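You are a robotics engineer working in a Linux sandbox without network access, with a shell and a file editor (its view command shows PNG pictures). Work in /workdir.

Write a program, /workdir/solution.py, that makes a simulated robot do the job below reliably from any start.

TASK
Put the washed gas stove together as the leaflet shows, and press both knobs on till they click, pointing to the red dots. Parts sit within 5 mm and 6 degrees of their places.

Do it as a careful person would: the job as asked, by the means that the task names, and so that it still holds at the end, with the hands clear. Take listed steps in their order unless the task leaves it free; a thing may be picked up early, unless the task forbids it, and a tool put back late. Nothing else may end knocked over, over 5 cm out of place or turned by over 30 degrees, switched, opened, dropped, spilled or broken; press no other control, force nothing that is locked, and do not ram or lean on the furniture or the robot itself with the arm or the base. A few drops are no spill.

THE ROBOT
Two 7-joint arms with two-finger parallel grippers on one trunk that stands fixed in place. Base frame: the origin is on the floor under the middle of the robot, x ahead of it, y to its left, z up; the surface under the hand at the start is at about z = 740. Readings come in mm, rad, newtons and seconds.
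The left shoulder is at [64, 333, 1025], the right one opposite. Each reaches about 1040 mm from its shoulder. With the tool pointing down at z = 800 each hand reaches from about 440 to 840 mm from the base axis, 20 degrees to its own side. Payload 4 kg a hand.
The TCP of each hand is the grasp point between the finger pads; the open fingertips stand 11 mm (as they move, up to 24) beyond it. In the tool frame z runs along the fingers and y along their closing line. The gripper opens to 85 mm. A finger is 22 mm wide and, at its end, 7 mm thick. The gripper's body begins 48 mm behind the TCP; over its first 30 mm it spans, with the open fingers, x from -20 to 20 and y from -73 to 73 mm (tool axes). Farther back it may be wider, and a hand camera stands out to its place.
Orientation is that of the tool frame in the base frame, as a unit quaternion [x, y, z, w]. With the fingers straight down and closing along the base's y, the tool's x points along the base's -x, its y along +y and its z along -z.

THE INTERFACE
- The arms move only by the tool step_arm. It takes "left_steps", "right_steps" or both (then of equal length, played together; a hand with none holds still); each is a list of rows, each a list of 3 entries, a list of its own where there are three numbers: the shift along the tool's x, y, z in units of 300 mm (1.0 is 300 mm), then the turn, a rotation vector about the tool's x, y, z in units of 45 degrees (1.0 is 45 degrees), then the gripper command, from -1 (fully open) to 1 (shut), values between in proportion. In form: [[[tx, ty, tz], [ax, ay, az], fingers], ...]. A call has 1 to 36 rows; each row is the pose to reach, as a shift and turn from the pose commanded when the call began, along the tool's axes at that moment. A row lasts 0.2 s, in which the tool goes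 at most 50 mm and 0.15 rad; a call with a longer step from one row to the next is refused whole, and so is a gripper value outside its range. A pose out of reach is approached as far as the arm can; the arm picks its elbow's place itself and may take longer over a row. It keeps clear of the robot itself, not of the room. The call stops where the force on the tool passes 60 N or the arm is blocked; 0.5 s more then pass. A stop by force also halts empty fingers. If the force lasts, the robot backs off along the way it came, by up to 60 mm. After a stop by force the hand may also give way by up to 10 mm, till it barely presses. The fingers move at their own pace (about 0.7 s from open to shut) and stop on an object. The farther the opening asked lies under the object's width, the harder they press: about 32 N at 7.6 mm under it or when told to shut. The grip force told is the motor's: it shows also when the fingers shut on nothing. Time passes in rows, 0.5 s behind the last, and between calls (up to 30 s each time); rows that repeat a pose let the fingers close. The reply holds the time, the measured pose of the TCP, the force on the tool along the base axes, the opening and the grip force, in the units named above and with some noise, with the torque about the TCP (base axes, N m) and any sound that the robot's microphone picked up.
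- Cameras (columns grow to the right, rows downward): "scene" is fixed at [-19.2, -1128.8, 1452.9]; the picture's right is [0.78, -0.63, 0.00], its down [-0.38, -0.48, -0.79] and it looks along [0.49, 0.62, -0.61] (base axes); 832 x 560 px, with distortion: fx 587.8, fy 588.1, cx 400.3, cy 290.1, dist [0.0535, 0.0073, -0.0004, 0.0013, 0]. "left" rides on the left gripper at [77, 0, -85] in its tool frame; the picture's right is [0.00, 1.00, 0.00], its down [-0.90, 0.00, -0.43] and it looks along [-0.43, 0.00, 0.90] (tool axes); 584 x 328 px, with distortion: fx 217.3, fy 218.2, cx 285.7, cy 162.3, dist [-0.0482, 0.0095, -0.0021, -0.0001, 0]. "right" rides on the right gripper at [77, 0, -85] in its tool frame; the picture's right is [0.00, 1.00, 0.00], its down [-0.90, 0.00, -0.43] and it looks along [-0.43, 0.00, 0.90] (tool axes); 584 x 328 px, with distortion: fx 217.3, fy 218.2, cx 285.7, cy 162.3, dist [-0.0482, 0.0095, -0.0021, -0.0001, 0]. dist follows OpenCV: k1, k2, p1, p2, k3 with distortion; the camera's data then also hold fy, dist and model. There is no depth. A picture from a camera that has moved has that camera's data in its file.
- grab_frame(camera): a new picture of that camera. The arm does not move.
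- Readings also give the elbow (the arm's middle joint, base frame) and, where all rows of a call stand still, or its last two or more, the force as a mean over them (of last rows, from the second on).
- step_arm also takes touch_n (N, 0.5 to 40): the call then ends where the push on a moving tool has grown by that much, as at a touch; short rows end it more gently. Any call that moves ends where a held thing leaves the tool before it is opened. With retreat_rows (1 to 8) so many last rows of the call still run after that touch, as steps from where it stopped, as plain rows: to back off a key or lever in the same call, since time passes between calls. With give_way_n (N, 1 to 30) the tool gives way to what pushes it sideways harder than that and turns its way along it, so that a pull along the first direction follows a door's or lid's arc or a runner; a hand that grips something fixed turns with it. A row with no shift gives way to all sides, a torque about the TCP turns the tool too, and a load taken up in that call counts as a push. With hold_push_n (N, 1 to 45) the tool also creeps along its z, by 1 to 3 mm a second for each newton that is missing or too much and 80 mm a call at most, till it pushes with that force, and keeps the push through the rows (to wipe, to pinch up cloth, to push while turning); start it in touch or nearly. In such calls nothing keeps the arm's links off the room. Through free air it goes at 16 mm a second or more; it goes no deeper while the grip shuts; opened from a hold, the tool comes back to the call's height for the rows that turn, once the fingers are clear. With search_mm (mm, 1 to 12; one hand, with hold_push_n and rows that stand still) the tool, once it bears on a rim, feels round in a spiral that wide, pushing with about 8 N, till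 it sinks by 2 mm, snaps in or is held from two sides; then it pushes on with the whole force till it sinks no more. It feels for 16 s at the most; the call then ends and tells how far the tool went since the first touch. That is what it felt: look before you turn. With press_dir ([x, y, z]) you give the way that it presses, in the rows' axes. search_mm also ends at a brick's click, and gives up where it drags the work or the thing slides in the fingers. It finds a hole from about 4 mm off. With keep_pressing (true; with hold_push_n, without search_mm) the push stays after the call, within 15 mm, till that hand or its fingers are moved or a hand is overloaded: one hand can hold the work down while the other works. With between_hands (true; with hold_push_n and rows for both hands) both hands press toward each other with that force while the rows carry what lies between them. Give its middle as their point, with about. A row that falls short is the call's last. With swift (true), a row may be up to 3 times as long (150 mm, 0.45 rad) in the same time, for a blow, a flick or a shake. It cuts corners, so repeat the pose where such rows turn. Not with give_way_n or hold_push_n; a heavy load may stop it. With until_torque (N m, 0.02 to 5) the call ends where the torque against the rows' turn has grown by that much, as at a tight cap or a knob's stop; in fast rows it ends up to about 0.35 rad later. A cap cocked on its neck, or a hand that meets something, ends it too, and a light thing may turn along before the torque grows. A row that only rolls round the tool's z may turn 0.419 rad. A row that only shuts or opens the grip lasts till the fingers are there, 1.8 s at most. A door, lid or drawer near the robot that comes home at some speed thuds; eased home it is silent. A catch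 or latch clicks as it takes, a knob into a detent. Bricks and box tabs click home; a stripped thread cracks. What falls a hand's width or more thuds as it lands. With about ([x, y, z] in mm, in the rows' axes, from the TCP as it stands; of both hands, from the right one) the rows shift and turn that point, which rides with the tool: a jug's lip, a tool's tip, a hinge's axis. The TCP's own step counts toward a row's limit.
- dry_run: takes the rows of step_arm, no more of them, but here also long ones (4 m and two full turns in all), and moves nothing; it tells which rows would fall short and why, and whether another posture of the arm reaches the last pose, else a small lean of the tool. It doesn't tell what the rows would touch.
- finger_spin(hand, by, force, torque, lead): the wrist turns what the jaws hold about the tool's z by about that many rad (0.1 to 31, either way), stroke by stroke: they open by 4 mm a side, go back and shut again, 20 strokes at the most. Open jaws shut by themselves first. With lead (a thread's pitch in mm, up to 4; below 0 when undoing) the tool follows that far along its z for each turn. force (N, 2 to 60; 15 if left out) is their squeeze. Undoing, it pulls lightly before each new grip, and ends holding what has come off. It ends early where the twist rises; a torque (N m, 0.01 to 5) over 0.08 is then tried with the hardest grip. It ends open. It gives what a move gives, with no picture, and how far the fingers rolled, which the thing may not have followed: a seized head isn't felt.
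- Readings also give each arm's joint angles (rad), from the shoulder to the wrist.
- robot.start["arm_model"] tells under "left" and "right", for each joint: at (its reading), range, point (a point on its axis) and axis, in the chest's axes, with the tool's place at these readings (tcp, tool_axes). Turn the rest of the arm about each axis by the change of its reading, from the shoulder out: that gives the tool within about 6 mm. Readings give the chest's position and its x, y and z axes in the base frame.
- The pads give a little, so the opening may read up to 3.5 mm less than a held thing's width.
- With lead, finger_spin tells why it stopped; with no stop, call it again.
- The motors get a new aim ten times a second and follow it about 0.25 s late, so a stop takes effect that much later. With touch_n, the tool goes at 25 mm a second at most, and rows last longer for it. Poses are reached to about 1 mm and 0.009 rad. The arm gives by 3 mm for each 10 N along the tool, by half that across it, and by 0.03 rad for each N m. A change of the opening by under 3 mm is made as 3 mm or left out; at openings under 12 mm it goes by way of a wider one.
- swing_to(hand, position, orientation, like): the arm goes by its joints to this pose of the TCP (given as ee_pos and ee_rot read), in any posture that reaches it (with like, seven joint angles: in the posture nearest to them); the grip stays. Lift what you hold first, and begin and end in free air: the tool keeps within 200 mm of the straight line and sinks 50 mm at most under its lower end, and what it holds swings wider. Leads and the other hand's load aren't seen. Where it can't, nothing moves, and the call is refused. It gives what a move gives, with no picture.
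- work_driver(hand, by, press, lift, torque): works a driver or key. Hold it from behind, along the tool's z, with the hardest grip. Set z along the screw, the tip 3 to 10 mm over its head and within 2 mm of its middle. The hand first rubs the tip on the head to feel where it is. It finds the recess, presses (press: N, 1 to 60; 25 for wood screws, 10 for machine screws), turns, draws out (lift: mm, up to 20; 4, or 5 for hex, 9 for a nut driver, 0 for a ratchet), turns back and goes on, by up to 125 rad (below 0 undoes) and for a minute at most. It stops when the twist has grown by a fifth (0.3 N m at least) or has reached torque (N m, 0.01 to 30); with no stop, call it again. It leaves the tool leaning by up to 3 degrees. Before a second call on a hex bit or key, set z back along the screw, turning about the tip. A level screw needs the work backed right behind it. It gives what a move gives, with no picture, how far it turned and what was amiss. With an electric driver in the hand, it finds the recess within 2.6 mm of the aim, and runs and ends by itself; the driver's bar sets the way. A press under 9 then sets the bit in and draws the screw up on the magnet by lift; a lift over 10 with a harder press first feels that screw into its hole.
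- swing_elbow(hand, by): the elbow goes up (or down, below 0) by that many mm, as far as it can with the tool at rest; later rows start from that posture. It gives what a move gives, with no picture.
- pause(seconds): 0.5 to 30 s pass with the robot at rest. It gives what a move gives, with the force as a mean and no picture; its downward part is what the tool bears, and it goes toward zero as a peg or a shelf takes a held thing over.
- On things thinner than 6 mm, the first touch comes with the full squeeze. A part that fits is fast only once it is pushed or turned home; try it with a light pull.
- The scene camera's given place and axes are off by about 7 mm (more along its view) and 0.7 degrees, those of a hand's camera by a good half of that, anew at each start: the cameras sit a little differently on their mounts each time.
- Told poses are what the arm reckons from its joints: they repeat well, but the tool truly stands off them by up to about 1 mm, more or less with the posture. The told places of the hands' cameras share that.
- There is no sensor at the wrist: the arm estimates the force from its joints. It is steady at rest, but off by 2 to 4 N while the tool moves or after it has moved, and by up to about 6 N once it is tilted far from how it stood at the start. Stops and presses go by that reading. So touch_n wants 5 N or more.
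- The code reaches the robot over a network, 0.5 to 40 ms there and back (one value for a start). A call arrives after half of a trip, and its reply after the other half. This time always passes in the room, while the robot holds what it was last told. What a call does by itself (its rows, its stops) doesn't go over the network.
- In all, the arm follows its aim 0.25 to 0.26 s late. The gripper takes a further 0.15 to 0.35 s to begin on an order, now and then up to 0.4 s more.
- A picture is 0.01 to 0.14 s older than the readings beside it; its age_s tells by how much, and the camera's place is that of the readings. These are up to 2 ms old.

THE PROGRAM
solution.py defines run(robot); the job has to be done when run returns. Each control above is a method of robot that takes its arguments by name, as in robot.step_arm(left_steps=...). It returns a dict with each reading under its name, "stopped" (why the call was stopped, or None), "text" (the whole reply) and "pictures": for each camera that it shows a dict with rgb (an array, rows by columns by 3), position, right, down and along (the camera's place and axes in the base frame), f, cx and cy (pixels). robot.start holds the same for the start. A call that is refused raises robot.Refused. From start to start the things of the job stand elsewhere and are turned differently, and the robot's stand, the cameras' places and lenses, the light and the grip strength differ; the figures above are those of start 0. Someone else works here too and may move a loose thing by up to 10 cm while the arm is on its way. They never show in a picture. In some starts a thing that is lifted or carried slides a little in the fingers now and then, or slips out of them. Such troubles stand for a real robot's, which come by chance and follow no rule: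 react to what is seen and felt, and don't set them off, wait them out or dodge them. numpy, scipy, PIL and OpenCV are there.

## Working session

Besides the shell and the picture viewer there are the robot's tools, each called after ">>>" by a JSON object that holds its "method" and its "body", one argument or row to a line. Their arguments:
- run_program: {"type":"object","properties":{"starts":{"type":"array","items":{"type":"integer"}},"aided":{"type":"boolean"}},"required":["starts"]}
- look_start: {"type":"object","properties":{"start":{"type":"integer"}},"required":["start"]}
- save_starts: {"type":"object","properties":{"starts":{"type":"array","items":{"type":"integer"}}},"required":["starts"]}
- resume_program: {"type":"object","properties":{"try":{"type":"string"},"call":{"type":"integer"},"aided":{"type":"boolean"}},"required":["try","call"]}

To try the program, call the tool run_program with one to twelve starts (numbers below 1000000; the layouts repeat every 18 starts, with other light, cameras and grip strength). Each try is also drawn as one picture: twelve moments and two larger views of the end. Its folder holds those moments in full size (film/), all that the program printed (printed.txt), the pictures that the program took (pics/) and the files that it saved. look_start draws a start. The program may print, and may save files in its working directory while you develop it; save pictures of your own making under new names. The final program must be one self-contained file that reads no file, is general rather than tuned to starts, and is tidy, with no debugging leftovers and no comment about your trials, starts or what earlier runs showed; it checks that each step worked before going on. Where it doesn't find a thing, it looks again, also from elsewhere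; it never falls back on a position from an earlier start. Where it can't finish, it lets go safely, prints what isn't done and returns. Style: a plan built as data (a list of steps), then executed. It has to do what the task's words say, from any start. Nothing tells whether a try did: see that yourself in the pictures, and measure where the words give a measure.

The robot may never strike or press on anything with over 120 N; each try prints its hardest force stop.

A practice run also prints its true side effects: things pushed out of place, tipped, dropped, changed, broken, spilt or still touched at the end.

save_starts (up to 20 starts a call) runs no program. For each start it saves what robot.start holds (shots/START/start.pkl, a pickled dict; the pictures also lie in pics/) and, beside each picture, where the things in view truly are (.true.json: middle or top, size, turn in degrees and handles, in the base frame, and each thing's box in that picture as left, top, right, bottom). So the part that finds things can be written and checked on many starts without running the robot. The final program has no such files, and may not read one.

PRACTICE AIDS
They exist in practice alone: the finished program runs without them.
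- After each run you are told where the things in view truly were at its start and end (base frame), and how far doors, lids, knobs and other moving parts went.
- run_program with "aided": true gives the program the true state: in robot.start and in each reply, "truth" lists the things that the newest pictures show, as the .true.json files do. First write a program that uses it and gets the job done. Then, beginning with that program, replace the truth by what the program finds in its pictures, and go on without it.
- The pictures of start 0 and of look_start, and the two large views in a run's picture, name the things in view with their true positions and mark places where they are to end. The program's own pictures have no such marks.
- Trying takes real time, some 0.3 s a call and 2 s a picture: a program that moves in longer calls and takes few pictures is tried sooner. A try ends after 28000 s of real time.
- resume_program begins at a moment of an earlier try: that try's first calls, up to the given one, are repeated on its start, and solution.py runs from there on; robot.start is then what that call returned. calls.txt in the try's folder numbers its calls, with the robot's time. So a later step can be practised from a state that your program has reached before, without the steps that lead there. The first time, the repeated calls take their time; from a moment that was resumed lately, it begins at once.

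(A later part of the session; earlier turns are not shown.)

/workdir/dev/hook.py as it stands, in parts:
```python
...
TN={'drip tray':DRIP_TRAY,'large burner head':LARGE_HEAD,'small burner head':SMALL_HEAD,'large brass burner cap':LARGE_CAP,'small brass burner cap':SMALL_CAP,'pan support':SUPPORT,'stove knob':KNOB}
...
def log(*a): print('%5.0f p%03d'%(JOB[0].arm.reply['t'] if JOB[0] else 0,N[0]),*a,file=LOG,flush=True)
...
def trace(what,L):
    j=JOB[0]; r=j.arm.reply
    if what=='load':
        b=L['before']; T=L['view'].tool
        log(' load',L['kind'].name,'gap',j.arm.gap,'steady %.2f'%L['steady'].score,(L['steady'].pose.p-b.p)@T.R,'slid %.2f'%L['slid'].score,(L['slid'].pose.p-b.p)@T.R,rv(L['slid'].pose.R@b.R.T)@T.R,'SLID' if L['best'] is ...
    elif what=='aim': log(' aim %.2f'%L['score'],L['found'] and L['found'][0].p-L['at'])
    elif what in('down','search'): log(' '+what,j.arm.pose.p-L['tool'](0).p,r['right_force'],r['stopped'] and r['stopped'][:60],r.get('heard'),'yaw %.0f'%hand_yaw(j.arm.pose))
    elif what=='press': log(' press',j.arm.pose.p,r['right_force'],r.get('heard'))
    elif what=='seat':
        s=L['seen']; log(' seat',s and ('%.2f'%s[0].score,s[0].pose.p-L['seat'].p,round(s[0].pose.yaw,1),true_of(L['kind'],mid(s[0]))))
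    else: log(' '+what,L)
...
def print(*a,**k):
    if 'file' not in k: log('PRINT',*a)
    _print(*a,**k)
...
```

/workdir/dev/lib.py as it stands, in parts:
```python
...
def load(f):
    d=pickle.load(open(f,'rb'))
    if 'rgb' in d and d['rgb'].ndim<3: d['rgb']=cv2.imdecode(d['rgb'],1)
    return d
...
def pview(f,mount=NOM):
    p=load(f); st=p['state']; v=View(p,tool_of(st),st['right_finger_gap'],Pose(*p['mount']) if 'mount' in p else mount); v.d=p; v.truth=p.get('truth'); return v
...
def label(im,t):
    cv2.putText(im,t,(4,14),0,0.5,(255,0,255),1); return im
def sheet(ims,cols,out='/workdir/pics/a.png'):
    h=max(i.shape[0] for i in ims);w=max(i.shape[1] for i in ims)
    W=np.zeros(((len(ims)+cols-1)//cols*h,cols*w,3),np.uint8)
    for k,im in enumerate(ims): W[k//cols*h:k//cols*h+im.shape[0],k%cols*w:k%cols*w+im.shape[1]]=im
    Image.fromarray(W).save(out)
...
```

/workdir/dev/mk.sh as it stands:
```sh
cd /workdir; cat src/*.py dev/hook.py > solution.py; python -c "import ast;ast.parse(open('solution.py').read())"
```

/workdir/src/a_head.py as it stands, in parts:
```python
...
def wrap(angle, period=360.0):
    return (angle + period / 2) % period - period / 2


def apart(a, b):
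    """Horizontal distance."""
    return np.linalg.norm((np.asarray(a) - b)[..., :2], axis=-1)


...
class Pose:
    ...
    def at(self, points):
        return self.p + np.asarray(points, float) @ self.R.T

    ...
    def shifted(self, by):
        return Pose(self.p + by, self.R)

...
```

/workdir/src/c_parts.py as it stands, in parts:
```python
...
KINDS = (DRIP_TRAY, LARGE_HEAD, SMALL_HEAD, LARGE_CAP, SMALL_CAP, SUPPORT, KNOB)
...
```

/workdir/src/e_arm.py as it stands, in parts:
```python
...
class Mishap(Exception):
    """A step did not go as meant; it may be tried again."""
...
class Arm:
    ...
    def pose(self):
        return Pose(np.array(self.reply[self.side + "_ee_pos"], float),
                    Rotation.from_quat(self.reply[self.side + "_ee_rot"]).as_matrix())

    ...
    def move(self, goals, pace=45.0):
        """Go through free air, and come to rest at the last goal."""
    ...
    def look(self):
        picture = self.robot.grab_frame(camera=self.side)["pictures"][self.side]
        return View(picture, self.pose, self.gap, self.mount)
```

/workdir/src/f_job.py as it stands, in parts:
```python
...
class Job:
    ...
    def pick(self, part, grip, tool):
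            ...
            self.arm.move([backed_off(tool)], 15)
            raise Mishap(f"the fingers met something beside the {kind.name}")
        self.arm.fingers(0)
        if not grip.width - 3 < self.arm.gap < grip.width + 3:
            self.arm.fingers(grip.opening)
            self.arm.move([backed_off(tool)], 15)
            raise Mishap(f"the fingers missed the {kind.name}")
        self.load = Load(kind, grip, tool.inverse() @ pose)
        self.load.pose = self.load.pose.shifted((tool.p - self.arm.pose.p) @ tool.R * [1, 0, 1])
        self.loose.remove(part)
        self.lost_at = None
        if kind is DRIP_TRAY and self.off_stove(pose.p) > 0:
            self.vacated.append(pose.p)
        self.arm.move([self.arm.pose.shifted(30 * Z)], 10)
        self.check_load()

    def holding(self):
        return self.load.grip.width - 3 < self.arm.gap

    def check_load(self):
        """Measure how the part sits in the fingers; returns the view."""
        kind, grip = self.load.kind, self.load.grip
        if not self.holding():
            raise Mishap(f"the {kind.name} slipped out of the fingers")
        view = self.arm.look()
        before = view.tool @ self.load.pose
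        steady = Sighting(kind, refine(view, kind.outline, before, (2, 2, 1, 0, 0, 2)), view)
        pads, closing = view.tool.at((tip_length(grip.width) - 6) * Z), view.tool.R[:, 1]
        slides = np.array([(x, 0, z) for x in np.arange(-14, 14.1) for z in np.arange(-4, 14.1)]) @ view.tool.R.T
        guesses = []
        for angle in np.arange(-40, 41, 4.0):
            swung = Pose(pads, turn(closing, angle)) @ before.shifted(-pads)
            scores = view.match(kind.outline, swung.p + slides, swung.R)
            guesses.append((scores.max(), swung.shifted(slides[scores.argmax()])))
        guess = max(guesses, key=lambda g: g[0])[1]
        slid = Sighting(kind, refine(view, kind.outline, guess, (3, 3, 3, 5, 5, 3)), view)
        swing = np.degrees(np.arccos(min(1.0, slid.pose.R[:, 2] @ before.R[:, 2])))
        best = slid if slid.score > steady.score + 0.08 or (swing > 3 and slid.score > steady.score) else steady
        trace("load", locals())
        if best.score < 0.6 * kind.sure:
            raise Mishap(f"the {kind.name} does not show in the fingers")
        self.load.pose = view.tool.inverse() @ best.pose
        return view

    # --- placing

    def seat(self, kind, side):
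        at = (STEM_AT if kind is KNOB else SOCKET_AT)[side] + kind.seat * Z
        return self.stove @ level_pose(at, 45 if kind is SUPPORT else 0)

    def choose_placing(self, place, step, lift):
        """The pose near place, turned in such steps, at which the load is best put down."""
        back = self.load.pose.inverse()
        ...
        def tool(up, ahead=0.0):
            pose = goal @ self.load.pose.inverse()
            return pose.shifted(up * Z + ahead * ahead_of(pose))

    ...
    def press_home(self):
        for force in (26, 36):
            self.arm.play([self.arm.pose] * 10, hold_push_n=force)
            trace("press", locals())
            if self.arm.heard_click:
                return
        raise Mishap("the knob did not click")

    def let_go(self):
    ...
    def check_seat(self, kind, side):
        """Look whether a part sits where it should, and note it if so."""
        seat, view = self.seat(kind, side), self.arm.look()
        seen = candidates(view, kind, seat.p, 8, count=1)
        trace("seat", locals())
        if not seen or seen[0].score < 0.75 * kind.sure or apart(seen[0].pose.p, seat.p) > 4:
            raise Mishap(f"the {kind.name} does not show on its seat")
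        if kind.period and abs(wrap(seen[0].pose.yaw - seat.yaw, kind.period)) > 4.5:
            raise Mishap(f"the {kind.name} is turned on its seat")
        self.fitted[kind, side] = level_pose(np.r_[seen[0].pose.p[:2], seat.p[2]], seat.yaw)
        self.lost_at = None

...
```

```bash
cd /workdir && ls runs | tail -20; ls runs/012_start1 | head -20; python - <<'E'
exec(open('dev/lib.py').read())
for i in range(1,90):
    try: d=load('runs/012_start1/p%03d.pkl'%i)
    except: break
    print(i,d['by'],d['load'] and d['load'][:2],d['state']['right_finger_gap'],end=' | ')
d=load('runs/012_start1/p012.pkl'); print(); print(d['truth'])
E
```

```text
002_start8
003_start0
004_start0
005_start0
006_start0
007_start0
008_start0
009_start0
010_start0
011_start1
011_start14
011_start2
011_start4
011_start7
011_start9
012_start1
calls.txt
film
film.png
log.txt
p001.pkl
p002.pkl
p003.pkl
p004.pkl
p005.pkl
p006.pkl
p007.pkl
p008.pkl
p009.pkl
p010.pkl
p011.pkl
p012.pkl
p013.pkl
p014.pkl
p015.pkl
p016.pkl
1 learn_stove None 85.2 | 2 learn_stove None 85.2 | 3 learn_stove None 85.2 | 4 learn_stove None 85.2 | 5 learn_stove None 85.2 | 6 learn_stove None 85.2 | 7 learn_stove None 85.2 | 8 look_over None 85.2 | 9 look_over None 85.2 | 10 look_over None 85.2 | 11 pick None 17.6 | 12 check_load ('drip tray', 4) 4.8 | 13 check_load ('drip tray', 4) 4.8 | 14 check_load ('drip tray', 4) 4.8 | 15 check_load ('drip tray', 4) 4.8 | 16 check_seat None 17.9 | 17 look_over None 85.2 | 18 pick None 18.5 | 19 check_load ('drip tray', 4) 4.8 | 20 check_load ('drip tray', 4) 4.8 | 21 check_load ('drip tray', 4) 4.8 | 22 check_load ('drip tray', 4) 4.8 | 23 check_seat None 17.9 | 24 look_over None 84.8 | 25 pick None 76.8 | 26 check_load ('large burner head', 57.0) 56.8 | 27 check_load ('large burner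 head', 57.0) 56.8 | 28 check_load ('large burner head', 57.0) 56.8 | 29 check_load ('large burner head', 57.0) 56.8 | 30 check_seat None 71.6 | 31 look_over None 85.2 | 32 pick None 66.4 | 33 check_load ('small burner head', 46) 46.0 | 34 check_load ('small burner head', 46) 45.6 | 35 check_load ('small burner head', 46) 45.6 | 36 check_load ('small burner head', 46) 45.6 | 37 check_seat None 59.5 | 38 look_over None 85.2 | 39 pick None 79.2 | 40 check_load ('large burner cap', 59.0) 58.8 | 41 check_load ('large burner cap', 59.0) 58.8 | 42 check_load ('large burner cap', 59.0) 58.8 | 43 check_load ('large burner cap', 59.0) 58.8 | 44 check_load ('large burner cap', 59.0) 58.8 | 45 check_load ('large burner cap', 59.0) 58.8 | 46 check_load ('large burner cap', 59.0) 58.8 | 47 check_load ('large burner cap', 59.0) 58.8 | 48 check_seat None 73.2 | 49 look_over None 85.2 | 50 pick None 68.0 | 51 check_load ('small burner cap', 48) 48.0 | 52 check_load ('small burner cap', 48) 48.0 | 53 check_load ('small burner cap', 48) 48.0 | 54 check_load ('small burner cap', 48) 48.0 | 55 check_load ('small burner cap', 48) 48.0 | 56 check_load ('small burner cap', 48) 48.0 | 57 check_seat None 62.0 | 58 look_over None 85.2 | 59 pick None 24.1 | 60 check_load ('pan support', 4) 3.6 | 61 check_load ('pan support', 4) 3.6 | 62 check_load ('pan support', 4) 3.6 | 63 check_load ('pan support', 4) 3.6 | 64 check_seat None 17.9 | 65 look_over None 85.2 | 66 pick None 24.4 | 67 check_load ('pan support', 4) 4.0 | 68 check_load ('pan support', 4) 3.6 | 69 check_load ('pan support', 4) 3.6 | 70 check_load ('pan support', 4) 3.6 | 71 check_seat None 17.9 | 72 look_over None 85.2 | 73 pick None 55.2 | 74 check_load ('knob', 35) 34.8 | 75 check_load ('knob', 35) 34.8 | 76 look_over None 85.2 | 77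 pick None 26.0 | 78 check_load ('knob', 10) 10.0 | 79 check_load ('knob', 10) 10.0 | 80 check_load ('knob', 10) 10.0 | 81 check_load ('knob', 10) 10.0 | 82 check_load ('knob', 10) 10.0 | 
[{'name': 'gas stove', 'centre': [450.0, -351.0, 784.0], 'size': [479.0, 260.0, 89.0], 'yaw': -90.0, 'tilt': 0, 'foot_top_z': [740.0, 829.0]}, {'name': 'drip tray', 'centre': [420.0, -683.0, 750.0], 'size': [124.0, 124.0, 13.0], 'yaw': -58.0, 'tilt': 0, 'foot_top_z': [744.0, 757.0]}, {'name': 'large burner head', 'centre': [480.0, -846.0, 757.0], 'size': [57.0, 57.0, 26.0], 'yaw': -58.0, 'tilt': 0, 'foot_top_z': [744.0, 770.0]}, {'name': 'large brass burner cap', 'centre': [375.0, -811.0, 754.0], 'size': [59.0, 59.0, 20.0], 'yaw': -58.0, 'tilt': 0, 'foot_top_z': [744.0, 763.0]}, {'name': 'pan support', 'centre': [597.0, -739.0, 770.0], 'size': [160.0, 160.0, 52.0], 'yaw': -58.0, 'tilt': 0, 'foot_top_z': [744.0, 796.0]}, {'name': 'drip tray', 'centre': [396.0, -5.0, 780.0], 'size': [124.0, 124.0, 13.0], 'yaw': -41.0, 'tilt': 0, 'foot_top_z': [773.0, 787.0]}, {'name': 'small burner head', 'centre': [482.0, 144.0, 757.0], 'size': [46.0, 46.0, 26.0], 'yaw': -41.0, 'tilt': 0, 'foot_top_z': [744.0, 770.0]}, {'name': 'small brass burner cap', 'centre': [373.0, 127.0, 754.0], 'size': [48.0, 48.0, 20.0], 'yaw': -41.0, 'tilt': 0, 'foot_top_z': [744.0, 763.0]}, {'name': 'pan support', 'centre': [580.0, 19.0, 770.0], 'size': [160.0, 160.0, 52.0], 'yaw': -41.0, 'tilt': 0, 'foot_top_z': [744.0, 796.0]}, {'name': 'stove knob', 'centre': [581.0, -874.0, 756.0], 'size': [36.0, 36.0, 24.0], 'yaw': -78.0, 'tilt': 0, 'foot_top_z': [744.0, 768.0]}, {'name': 'stove knob', 'centre': [587.0, 155.0, 756.0], 'size': [36.0, 36.0, 24.0], 'yaw': -111.0, 'tilt': 0, 'foot_top_z': [744.0, 768.0]}, {'name': 'light blue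 tray', 'centre': [493.0, 59.0, 745.0], 'size': [270.0, 360.0, 11.0], 'yaw': -86.0, 'tilt': 0, 'foot_top_z': [740.0, 751.0]}, {'name': 'blue glass cloth', 'centre': [381.0, 327.0, 760.0], 'corners': [[336.0, 279.0, 749.0], [422.0, 265.0, 753.0], [419.0, 377.0, 776.0], [329.0, 383.0, 754.0]], 'top_z': 797.0, 'own_corners': [[422.0, 265.0, 753.0], [351.0, 303.0, 741.0], [343.0, 368.0, 741.0], [437.0, 340.0, 757.0]], 'lies_open': 0.21}, {'name': 'red dishcloth', 'centre': [529.0, 338.0, 757.0], 'corners': [[456.0, 337.0, 748.0], [492.0, 281.0, 744.0], [621.0, 373.0, 764.0], [513.0, 406.0, 755.0]], 'top_z': 793.0, 'own_corners': [[539.0, 346.0, 741.0], [503.0, 308.0, 741.0], [513.0, 406.0, 755.0], [588.0, 378.0, 741.0]], 'lies_open': 0.21}, {'name': 'green tea towel', 'centre': [690.0, 319.0, 760.0], 'corners': [[608.0, 368.0, 746.0], [683.0, 231.0, 761.0], [745.0, 229.0, 743.0], [693.0, 389.0, 741.0]], 'top_z': 805.0, 'own_corners': [[761.0, 329.0, 741.0], [648.0, 342.0, 741.0], [670.0, 244.0, 755.0], [745.0, 229.0, 743.0]], 'lies_open': 0.17}]
```

```bash
cd /workdir && cat > dev/inh.py <<'E'
exec(open('/workdir/dev/lib.py').read())
run=sys.argv[1]; ims=[]
K={k.name:k for k in KINDS}
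for i in sys.argv[2:]:
    v=pview(f'/workdir/runs/{run}/p{int(i):03d}.pkl'); L=v.d['load']
    im=np.ascontiguousarray(np.clip(v.rgb,0,255).astype(np.uint8)[::-1,::-1])
    im=cv2.resize(im[0:300,170:470],None,fx=1.6,fy=1.6,interpolation=cv2.INTER_CUBIC)
    ims.append(label(im,i))
sheet(ims,4)
E
python dev/inh.py 012_start1 12 15 26 29 40 43 51 54 60 63 78 81
```

```text
(no output)
```

View /workdir/pics/a.png

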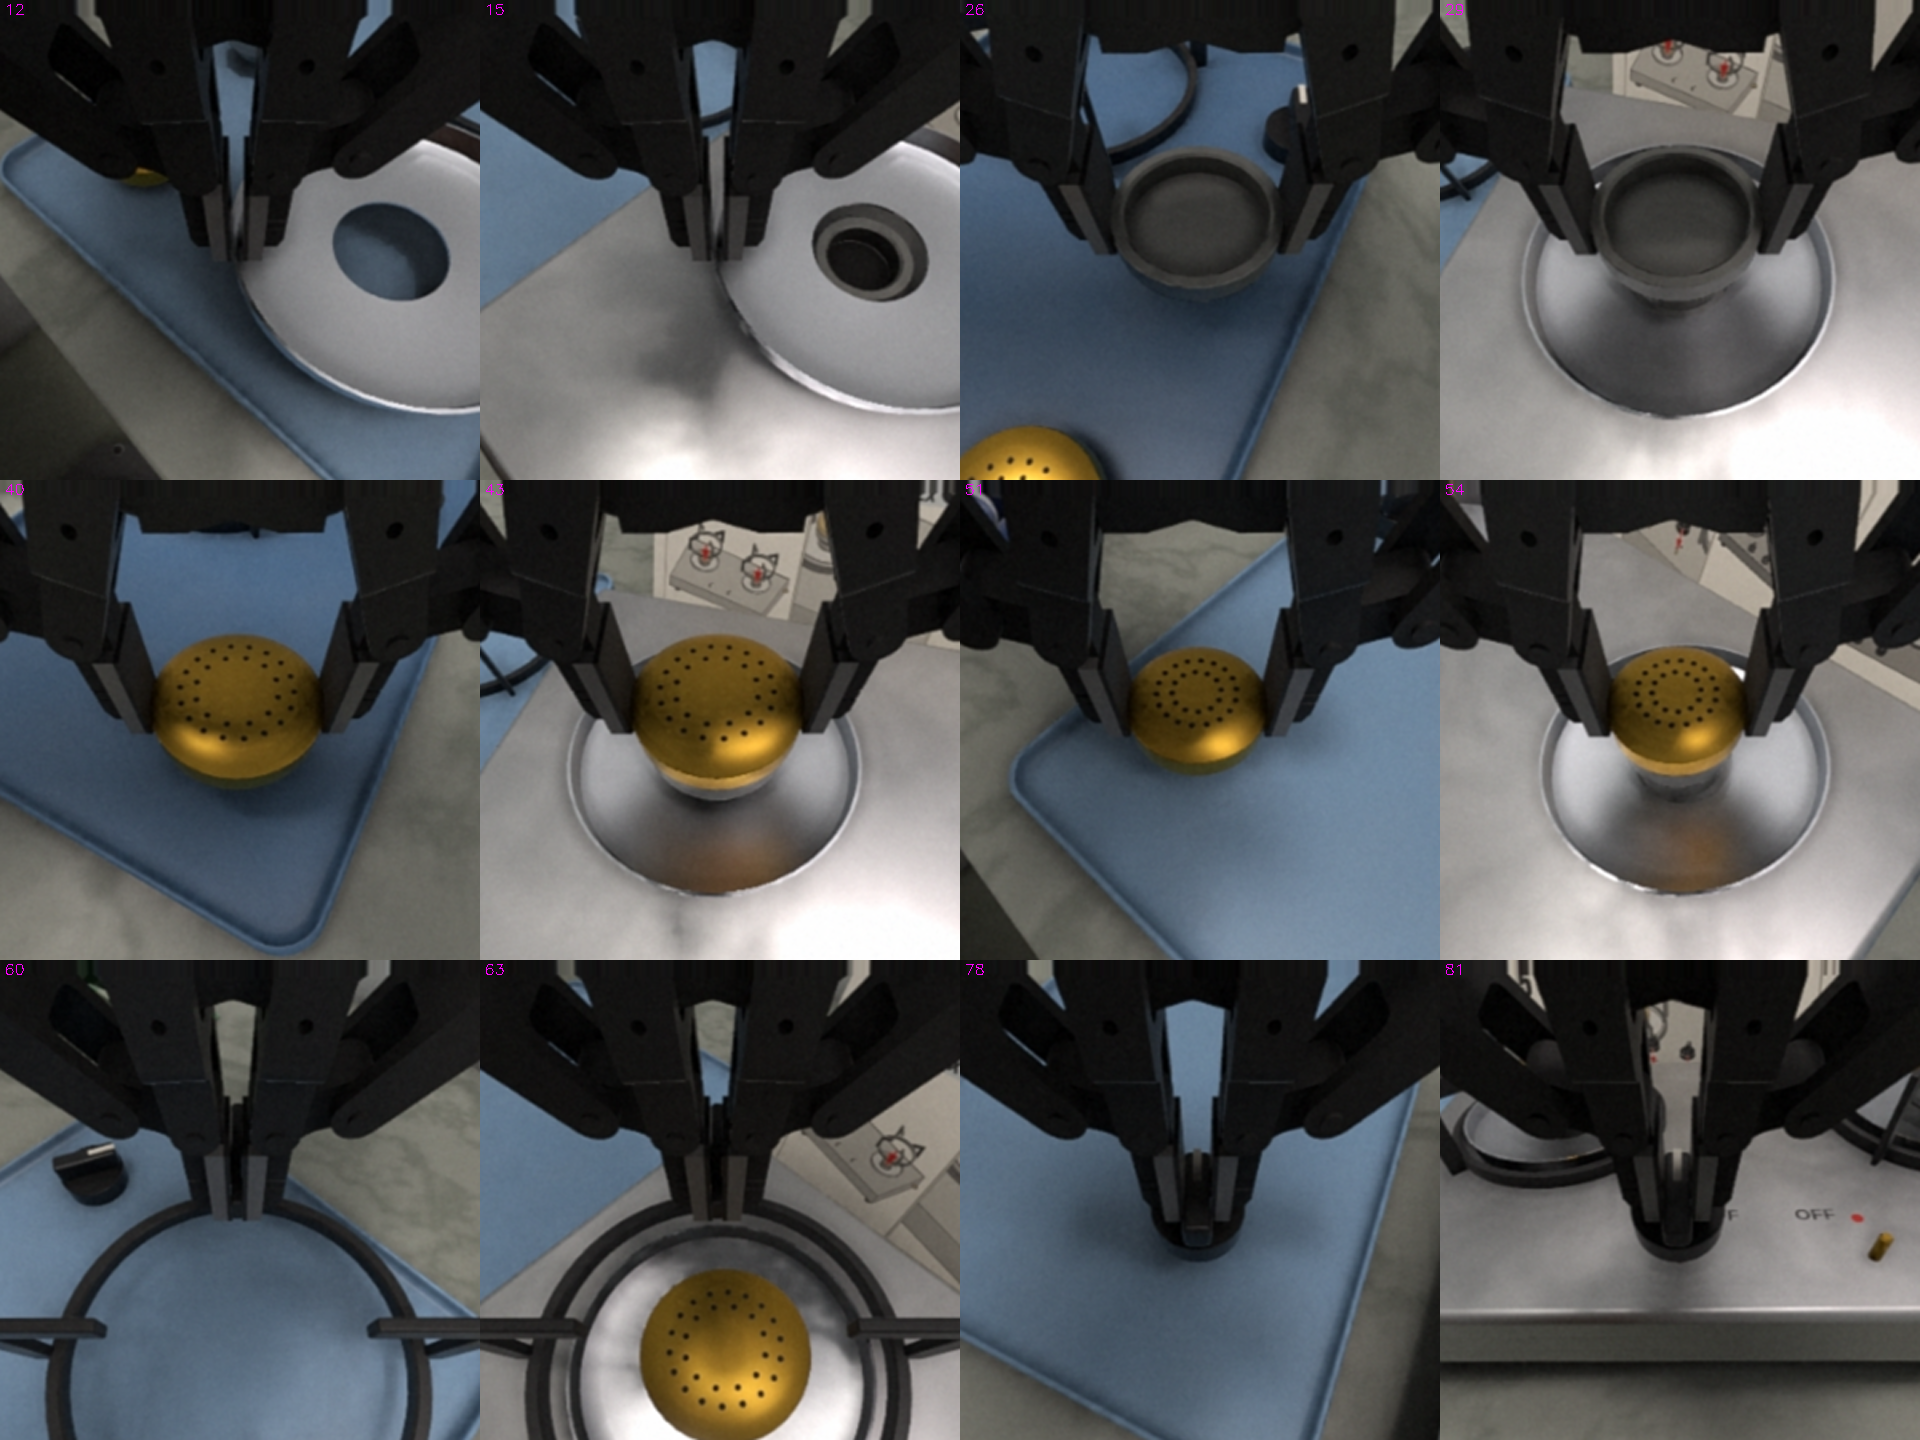

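```bash
cd /workdir && python - <<'E'
import re
s=open('src/f_job.py').read()
a=s.index('    def check_load(self):'); b=s.index('    # --- placing')
s=s[:a]+'''    def check_load(self):
        """Measure how the part sits in the fingers; returns the view."""
        kind, grip = self.load.kind, self.load.grip
        if not self.holding():
            raise Mishap(f"the {kind.name} slipped out of the fingers")
        view = self.arm.look()
        trace("load", locals())
        return view

'''+s[b:]
s=s.replace('''        self.load.pose = self.load.pose.shifted((tool.p - self.arm.pose.p) @ tool.R * [1, 0, 1])
''','''        self.load.pose = self.load.pose.shifted((tool.p - self.arm.pose.p) @ tool.R * [1, 0, 1])
        self.check_load()
''')
s=s.replace('''                return
        raise Mishap("the knob did not click")''','''                return
        self.arm.move([self.arm.pose.shifted(25 * Z)], 8)
        raise Mishap("the knob did not click")''')
s=s.replace('''        if not seen or seen[0].score < 0.75 * kind.sure or apart(seen[0].pose.p, seat.p) > 4:''','''        if not seen or seen[0].score < 0.6 * kind.sure or apart(seen[0].pose.p, seat.p) > 5:''')
open('src/f_job.py','w').write(s)
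h=open('dev/hook.py').read()
a=h.index("        b=L['before']"); b=h.index("    elif what=='aim'")
h=h[:a]+'''        T=L['view'].tool; k=L['kind']; P=T@j.load.pose; m=P.at(k.height/2*Z)
        C=[t for t in TRUTH[0] or [] if TN.get(t['name']) is k]
        if C:
            t=min(C,key=lambda t:apart(np.array(t['centre']),m)); e=(np.array(t['centre'])-m)@T.R
            log(' load',k.name,'gap',j.arm.gap,'true-est(tool)',e,'tilt',t['tilt'],'est %.0f'%P.slant,'dyaw %.0f'%wrap(t['yaw']+90-P.yaw,k.period) if k.period else '','<<<<' if np.abs(e).max()>2 or abs(t['tilt']-P.slant)>2 else '')
        else: log(' load',k.name,'gap',j.arm.gap)
'''+h[b:]
open('dev/hook.py','w').write(h)
E
sh dev/mk.sh
```

```text
(no output)
```

>>> {"method": "run_program", "body": {
  "starts": [0,2,3,4,5,6],
  "aided": true
}}

```text
start 0: the program ran to its end; ended at 769 s after 553 calls; force stops 0; side effects: none; picture: runs/013_start0/film.png
truly, at the start (base frame, mm): gas stove middle [450.0, -350.0, 784.0], turned -90.0 degrees; drip tray middle [383.0, -742.0, 750.0], turned -32.0 degrees; large burner head middle [509.0, -861.0, 757.0], turned -32.0 degrees; large brass burner cap middle [400.0, -877.0, 754.0], turned -32.0 degrees; pan support middle [567.0, -714.0, 770.0], turned -32.0 degrees; drip tray middle [419.0, 16.0, 750.0], turned -46.0 degrees; small burner head middle [517.0, 159.0, 757.0], turned -46.0 degrees; small brass burner cap middle [407.0, 152.0, 754.0], turned -46.0 degrees; pan support middle [605.0, 28.0, 770.0], turned -46.0 degrees; stove knob middle [612.0, -842.0, 756.0], turned -52.0 degrees; stove knob middle [623.0, 162.0, 756.0], turned -116.0 degrees; blue tray middle [494.0, -777.0, 745.0], turned -77.0 degrees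; light blue tray middle [521.0, 74.0, 745.0], turned -91.0 degrees
truly, at the end (base frame, mm): gas stove middle [450.0, -350.0, 784.0], turned -90.0 degrees; drip tray middle [476.0, -463.0, 821.0], turned -31.0 degrees; large burner head middle [475.0, -216.0, 830.0], turned -17.0 degrees; large brass burner cap middle [475.0, -215.0, 847.0], turned -31.0 degrees; pan support middle [478.0, -463.0, 841.0], turned -45.0 degrees; drip tray middle [474.0, -214.0, 821.0], turned -46.0 degrees; small burner head middle [476.0, -465.0, 830.0], turned -46.0 degrees; small brass burner cap middle [475.0, -466.0, 847.0], turned -46.0 degrees; pan support middle [475.0, -213.0, 841.0], turned -45.0 degrees; stove knob middle [352.0, -386.0, 829.0], turned -90.0 degrees; stove knob middle [352.0, -296.0, 829.0], turned -90.0 degrees; blue glass cloth middle [381.0, 327.0, 760.0], its own corners [[422.0, 266.0, 753.0], [350.0, 303.0, 741.0], [343.0, 368.0, 741.0], [437.0, 340.0, 757.0]], 21% lying open; leaflet middle [730.0, -366.0, 873.0], turned -87.0 degrees; red dishcloth middle [529.0, 338.0, 757.0], its own corners [[539.0, 346.0, 741.0], [503.0, 308.0, 741.0], [513.0, 406.0, 755.0], [588.0, 378.0, 741.0]], 21% lying open; blue tray middle [494.0, -777.0, 745.0], turned -77.0 degrees
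fit the knob on the left: the arm fell short of its goal
fit the knob on the left: the arm fell short of its goal
fit the knob on the left: the arm fell short of its goal
fit the knob on the left: the arm fell short of its goal
fit the knob on the left: the arm fell short of its goal
fit the knob on the right: the arm fell short of its goal
fit the knob on the right: the arm fell short of its goal
fit the knob on the right: the arm fell short of its goal
fit the knob on the right: the arm fell short of its goal
fit the knob on the right: the arm fell short of its goal
fit the knob on the right: the arm fell short of its goal
Not done: fit the knob on the right

start 2: the program ran to its end; ended at 353 s after 237 calls; force stops 0; side effects: none; picture: runs/013_start2/film.png
truly, at the start (base frame, mm): gas stove middle [450.0, -350.0, 784.0], turned -90.0 degrees; drip tray middle [332.0, -748.0, 750.0], turned -28.0 degrees; large burner head middle [466.0, -858.0, 757.0], turned -28.0 degrees; large brass burner cap middle [359.0, -881.0, 754.0], turned -28.0 degrees; pan support middle [513.0, -707.0, 770.0], turned -28.0 degrees; drip tray middle [386.0, 0.0, 750.0], turned -47.0 degrees; small burner head middle [486.0, 141.0, 757.0], turned -47.0 degrees; small brass burner cap middle [376.0, 135.0, 754.0], turned -47.0 degrees; pan support middle [572.0, 8.0, 770.0], turned -47.0 degrees; stove knob middle [568.0, -831.0, 756.0], turned -48.0 degrees; stove knob middle [591.0, 143.0, 756.0], turned -117.0 degrees; light blue tray middle [488.0, 56.0, 745.0], turned -92.0 degrees; blue glass cloth middle [381.0, 327.0, 760.0], its own corners [[422.0, 266.0, 753.0], [350.0, 303.0, 741.0], [343.0, 368.0, 741.0], [437.0, 340.0, 757.0]],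 21% lying open; leaflet middle [722.0, -354.0, 873.0], turned -86.0 degrees; red dishcloth middle [529.0, 338.0, 757.0], its own corners [[539.0, 346.0, 741.0], [503.0, 308.0, 741.0], [513.0, 406.0, 755.0], [588.0, 378.0, 741.0]], 21% lying open
truly, at the end (base frame, mm): gas stove middle [450.0, -350.0, 784.0], turned -90.0 degrees; drip tray middle [475.0, -464.0, 821.0], turned -27.0 degrees; large burner head middle [476.0, -216.0, 830.0], turned -28.0 degrees; large brass burner cap middle [475.0, -216.0, 847.0], turned -28.0 degrees; pan support middle [513.0, -707.0, 770.0], turned -28.0 degrees; drip tray middle [473.0, -215.0, 821.0], turned -47.0 degrees; small burner head middle [475.0, -465.0, 830.0], turned -47.0 degrees; small brass burner cap middle [475.0, -465.0, 847.0], turned -47.0 degrees; pan support middle [472.0, -213.0, 841.0], turned 45.0 degrees; stove knob middle [568.0, -831.0, 756.0], turned -48.0 degrees; stove knob middle [591.0, 143.0, 756.0], turned -117.0 degrees; blue glass cloth middle [381.0, 327.0, 760.0], its own corners [[422.0, 266.0, 753.0], [350.0, 303.0, 741.0], [343.0, 368.0, 741.0], [437.0, 340.0, 757.0]], 21% lying open; leaflet middle [722.0, -354.0, 873.0], turned -86.0 degrees; red dishcloth middle [529.0, 338.0, 757.0], its own corners [[539.0, 346.0, 741.0], [503.0, 308.0, 741.0], [513.0, 406.0, 755.0], [588.0, 378.0, 741.0]], 21% lying open; blue tray middle [446.0, -775.0, 745.0], turned -73.0 degrees
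fit the drip tray on the right: the fingers missed the drip tray
fit the pan support on the left: the pan support does not show on its seat
fit the pan support on the left: the pan support is no longer where it was
fit the pan support on the left: the pan support is no longer where it was
fit the pan support on the left: the pan support is no longer where it was
fit the pan support on the left: the pan support is no longer where it was
fit the pan support on the left: the pan support is no longer where it was
Not done: fit the pan support on the left; fit the pan support on the right; fit the knob on the left; fit the knob on the right

start 3: the program ran to its end; ended at 430 s after 296 calls; force stops 0; side effects: none; picture: runs/013_start3/film.png
truly, at the start (base frame, mm): gas stove middle [400.0, -351.0, 784.0], turned -90.0 degrees; drip tray middle [327.0, -698.0, 750.0], turned -49.0 degrees; large burner head middle [411.0, -850.0, 757.0], turned -49.0 degrees; large brass burner cap middle [302.0, -832.0, 754.0], turned -49.0 degrees; pan support middle [510.0, -727.0, 770.0], turned -49.0 degrees; drip tray middle [351.0, 6.0, 750.0], turned -43.0 degrees; small burner head middle [441.0, 154.0, 757.0], turned -43.0 degrees; small brass burner cap middle [331.0, 141.0, 754.0], turned -43.0 degrees; pan support middle [535.0, 27.0, 770.0], turned -43.0 degrees; stove knob middle [515.0, -863.0, 756.0], turned -69.0 degrees; stove knob middle [546.0, 163.0, 756.0], turned -113.0 degrees; blue tray middle [422.0, -765.0, 745.0], turned -94.0 degrees; light blue tray middle [449.0, 70.0, 745.0], turned -88.0 degrees; leaflet middle [698.0, -349.0, 873.0], turned -89.0 degrees
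truly, at the end (base frame, mm): gas stove middle [400.0, -351.0, 784.0], turned -90.0 degrees; drip tray middle [424.0, -464.0, 821.0], turned -48.0 degrees; large burner head middle [425.0, -217.0, 830.0], turned -48.0 degrees; large brass burner cap middle [425.0, -217.0, 847.0], turned -49.0 degrees; pan support middle [426.0, -464.0, 841.0], turned -44.0 degrees; drip tray middle [423.0, -215.0, 821.0], turned -43.0 degrees; small burner head middle [424.0, -466.0, 830.0], turned -42.0 degrees; small brass burner cap middle [424.0, -467.0, 847.0], turned -58.0 degrees; pan support middle [423.0, -215.0, 841.0], turned 45.0 degrees; stove knob middle [302.0, -386.0, 829.0], turned -90.0 degrees; stove knob middle [302.0, -296.0, 829.0], turned -90.0 degrees; blue glass cloth middle [331.0, 327.0, 760.0], its own corners [[372.0, 265.0, 753.0], [301.0, 303.0, 741.0], [293.0, 368.0, 741.0], [387.0, 340.0, 757.0]], 21% lying open; red dishcloth middle [479.0, 338.0, 757.0], its own corners [[489.0, 346.0, 741.0], [453.0, 308.0, 741.0], [463.0, 406.0, 755.0], [538.0, 378.0, 741.0]], 21% lying open; leaflet middle [698.0, -349.0, 873.0], turned -89.0 degrees; blue tray middle [422.0, -765.0, 745.0], turned -94.0 degrees
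The stove is put together.

start 4: the program ran to its end; ended at 630 s after 450 calls; force stops 0; side effects: none; picture: runs/013_start4/film.png
truly, at the start (base frame, mm): gas stove middle [500.0, -350.0, 784.0], turned -90.0 degrees; drip tray middle [452.0, -677.0, 750.0], turned -50.0 degrees; large burner head middle [534.0, -830.0, 757.0], turned -50.0 degrees; large brass burner cap middle [425.0, -810.0, 754.0], turned -50.0 degrees; pan support middle [635.0, -709.0, 770.0], turned -50.0 degrees; drip tray middle [429.0, 7.0, 750.0], turned -44.0 degrees; small burner head middle [521.0, 155.0, 757.0], turned -44.0 degrees; small brass burner cap middle [411.0, 142.0, 754.0], turned -44.0 degrees; pan support middle [614.0, 27.0, 770.0], turned -44.0 degrees; stove knob middle [638.0, -845.0, 756.0], turned -70.0 degrees; stove knob middle [626.0, 162.0, 756.0], turned -114.0 degrees; light blue tray middle [528.0, 70.0, 745.0], turned -89.0 degrees; leaflet middle [794.0, -332.0, 873.0], turned -90.0 degrees; blue tray middle [546.0, -746.0, 745.0], turned -95.0 degrees
truly, at the end (base frame, mm): gas stove middle [500.0, -350.0, 784.0], turned -90.0 degrees; drip tray middle [526.0, -464.0, 821.0], turned -49.0 degrees; large burner head middle [526.0, -216.0, 830.0], turned -54.0 degrees; large brass burner cap middle [526.0, -215.0, 847.0], turned -50.0 degrees; pan support middle [527.0, -465.0, 841.0], turned -45.0 degrees; drip tray middle [524.0, -214.0, 821.0], turned -43.0 degrees; small burner head middle [525.0, -466.0, 830.0], turned -43.0 degrees; small brass burner cap middle [525.0, -466.0, 847.0], turned -43.0 degrees; pan support middle [524.0, -214.0, 841.0], turned -45.0 degrees; stove knob middle [638.0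, -845.0, 756.0], turned -70.0 degrees; stove knob middle [430.0, 8.0, 756.0], turned -60.0 degrees; blue glass cloth middle [431.0, 328.0, 760.0], its own corners [[472.0, 266.0, 753.0], [400.0, 303.0, 741.0], [393.0, 369.0, 741.0], [487.0, 340.0, 757.0]], 21% lying open; blue tray middle [546.0, -746.0, 745.0], turned -95.0 degrees; leaflet middle [794.0, -332.0, 873.0], turned -90.0 degrees; red dishcloth middle [579.0, 338.0, 757.0], its own corners [[589.0, 346.0, 741.0], [553.0, 308.0, 741.0], [563.0, 406.0, 755.0], [638.0, 378.0, 741.0]], 21% lying open
fit the drip tray on the right: the arm was stopped: stopped in row 4 (right hand): the held thing left the tool; the commanded pose is now the measured one
fit the pan support on the left: the pan support does not show on its seat
fit the pan support on the left: the pan support does not show on its seat
fit the knob on the left: the arm fell short of its goal
fit the knob on the left: the arm fell short of its goal
fit the knob on the left: the arm fell short of its goal
fit the knob on the left: the arm fell short of its goal
fit the knob on the left: the arm fell short of its goal
fit the knob on the left: the knob did not go down on its seat
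Not done: fit the knob on the left; fit the knob on the right

start 5: the program ran to its end; ended at 620 s after 436 calls; force stops 0; side effects: none; picture: runs/013_start5/film.png
truly, at the start (base frame, mm): gas stove middle [450.0, -350.0, 784.0], turned -90.0 degrees; drip tray middle [408.0, -678.0, 750.0], turned -49.0 degrees; large burner head middle [493.0, -829.0, 757.0], turned -49.0 degrees; large brass burner cap middle [384.0, -812.0, 754.0], turned -49.0 degrees; pan support middle [591.0, -705.0, 770.0], turned -49.0 degrees; drip tray middle [495.0, -24.0, 750.0], turned -41.0 degrees; small burner head middle [579.0, 127.0, 757.0], turned -41.0 degrees; small brass burner cap middle [470.0, 109.0, 754.0], turned -41.0 degrees; pan support middle [678.0, 4.0, 770.0], turned -41.0 degrees; stove knob middle [598.0, -840.0, 756.0], turned -69.0 degrees; stove knob middle [683.0, 140.0, 756.0], turned -111.0 degrees; blue tray middle [504.0, -744.0, 745.0], turned -94.0 degrees; leaflet middle [747.0, -360.0, 873.0], turned -89.0 degrees; light blue tray middle [590.0, 43.0, 745.0], turned -86.0 degrees
truly, at the end (base frame, mm): gas stove middle [450.0, -350.0, 784.0], turned -90.0 degrees; drip tray middle [476.0, -463.0, 821.0], turned -47.0 degrees; large burner head middle [475.0, -216.0, 830.0], turned -34.0 degrees; large brass burner cap middle [475.0, -216.0, 847.0], turned -48.0 degrees; pan support middle [477.0, -465.0, 841.0], turned -45.0 degrees; drip tray middle [474.0, -213.0, 821.0], turned -40.0 degrees; small burner head middle [475.0, -466.0, 830.0], turned -41.0 degrees; small brass burner cap middle [474.0, -466.0, 847.0], turned -40.0 degrees; pan support middle [474.0, -213.0, 841.0], turned -45.0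 degrees; stove knob middle [352.0, -386.0, 829.0], turned -90.0 degrees; stove knob middle [352.0, -296.0, 829.0], turned -90.0 degrees; blue glass cloth middle [381.0, 327.0, 760.0], its own corners [[422.0, 266.0, 753.0], [350.0, 303.0, 741.0], [343.0, 368.0, 741.0], [437.0, 340.0, 757.0]], 21% lying open; red dishcloth middle [529.0, 338.0, 757.0], its own corners [[539.0, 346.0, 741.0], [503.0, 308.0, 741.0], [513.0, 406.0, 755.0], [588.0, 378.0, 741.0]], 21% lying open; leaflet middle [747.0, -360.0, 873.0], turned -89.0 degrees; blue tray middle [504.0, -744.0, 745.0], turned -94.0 degrees
fit the drip tray on the right: the fingers missed the drip tray
fit the pan support on the right: the pan support does not show on its seat
fit the knob on the left: the arm fell short of its goal
fit the knob on the right: the arm fell short of its goal
fit the knob on the right: the arm fell short of its goal
fit the knob on the right: the arm fell short of its goal
The stove is put together.

start 6: the program ran to its end; ended at 517 s after 364 calls; force stops 0; side effects: none; picture: runs/013_start6/film.png
truly, at the start (base frame, mm): gas stove middle [400.0, -350.0, 784.0], turned -90.0 degrees; drip tray middle [368.0, -686.0, 750.0], turned -52.0 degrees; large burner head middle [446.0, -840.0, 757.0], turned -52.0 degrees; large brass burner cap middle [337.0, -818.0, 754.0], turned -52.0 degrees; pan support middle [550.0, -722.0, 770.0], turned -52.0 degrees; drip tray middle [452.0, -19.0, 750.0], turned -38.0 degrees; small burner head middle [530.0, 136.0, 757.0], turned -38.0 degrees; small brass burner cap middle [421.0, 113.0, 754.0], turned -38.0 degrees; pan support middle [634.0, 17.0, 770.0], turned -38.0 degrees; stove knob middle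 [549.0, -857.0, 756.0], turned -72.0 degrees; stove knob middle [633.0, 153.0, 756.0], turned -108.0 degrees; light blue tray middle [544.0, 52.0, 745.0], turned -83.0 degrees; leaflet middle [678.0, -357.0, 873.0], turned -94.0 degrees; blue glass cloth middle [331.0, 327.0, 760.0], its own corners [[372.0, 265.0, 753.0], [300.0, 303.0, 741.0], [293.0, 368.0, 741.0], [387.0, 340.0, 757.0]], 21% lying open; blue tray middle [460.0, -757.0, 745.0], turned -97.0 degrees
truly, at the end (base frame, mm): gas stove middle [400.0, -350.0, 784.0], turned -90.0 degrees; drip tray middle [427.0, -466.0, 821.0], turned -51.0 degrees; large burner head middle [425.0, -215.0, 830.0], turned -40.0 degrees; large brass burner cap middle [425.0, -215.0, 847.0], turned -51.0 degrees; pan support middle [426.0, -467.0, 841.0], turned -44.0 degrees; drip tray middle [425.0, -214.0, 821.0], turned -35.0 degrees; small burner head middle [426.0, -466.0, 830.0], turned -35.0 degrees; small brass burner cap middle [425.0, -467.0, 847.0], turned -38.0 degrees; pan support middle [424.0, -212.0, 841.0], turned 135.0 degrees; stove knob middle [302.0, -386.0, 829.0], turned -89.0 degrees; stove knob middle [302.0, -296.0, 829.0], turned -90.0 degrees; blue glass cloth middle [331.0, 327.0, 760.0], its own corners [[372.0, 265.0, 753.0], [300.0, 303.0, 741.0], [293.0, 368.0, 741.0], [387.0, 340.0, 757.0]], 21% lying open; red dishcloth middle [479.0, 338.0, 757.0], its own corners [[489.0, 346.0, 741.0], [453.0, 308.0, 741.0], [463.0, 406.0, 755.0], [538.0, 378.0, 741.0]], 21% lying open; leaflet middle [678.0, -357.0, 873.0], turned -94.0 degrees; blue tray middle [460.0, -757.0, 745.0], turned -97.0 degrees
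fit the pan support on the left: the pan support does not show on its seat
fit the pan support on the left: the pan support is no longer where it was
fit the pan support on the left: the pan support is no longer where it was
fit the pan support on the left: the pan support does not show on its seat
The stove is put together.
```

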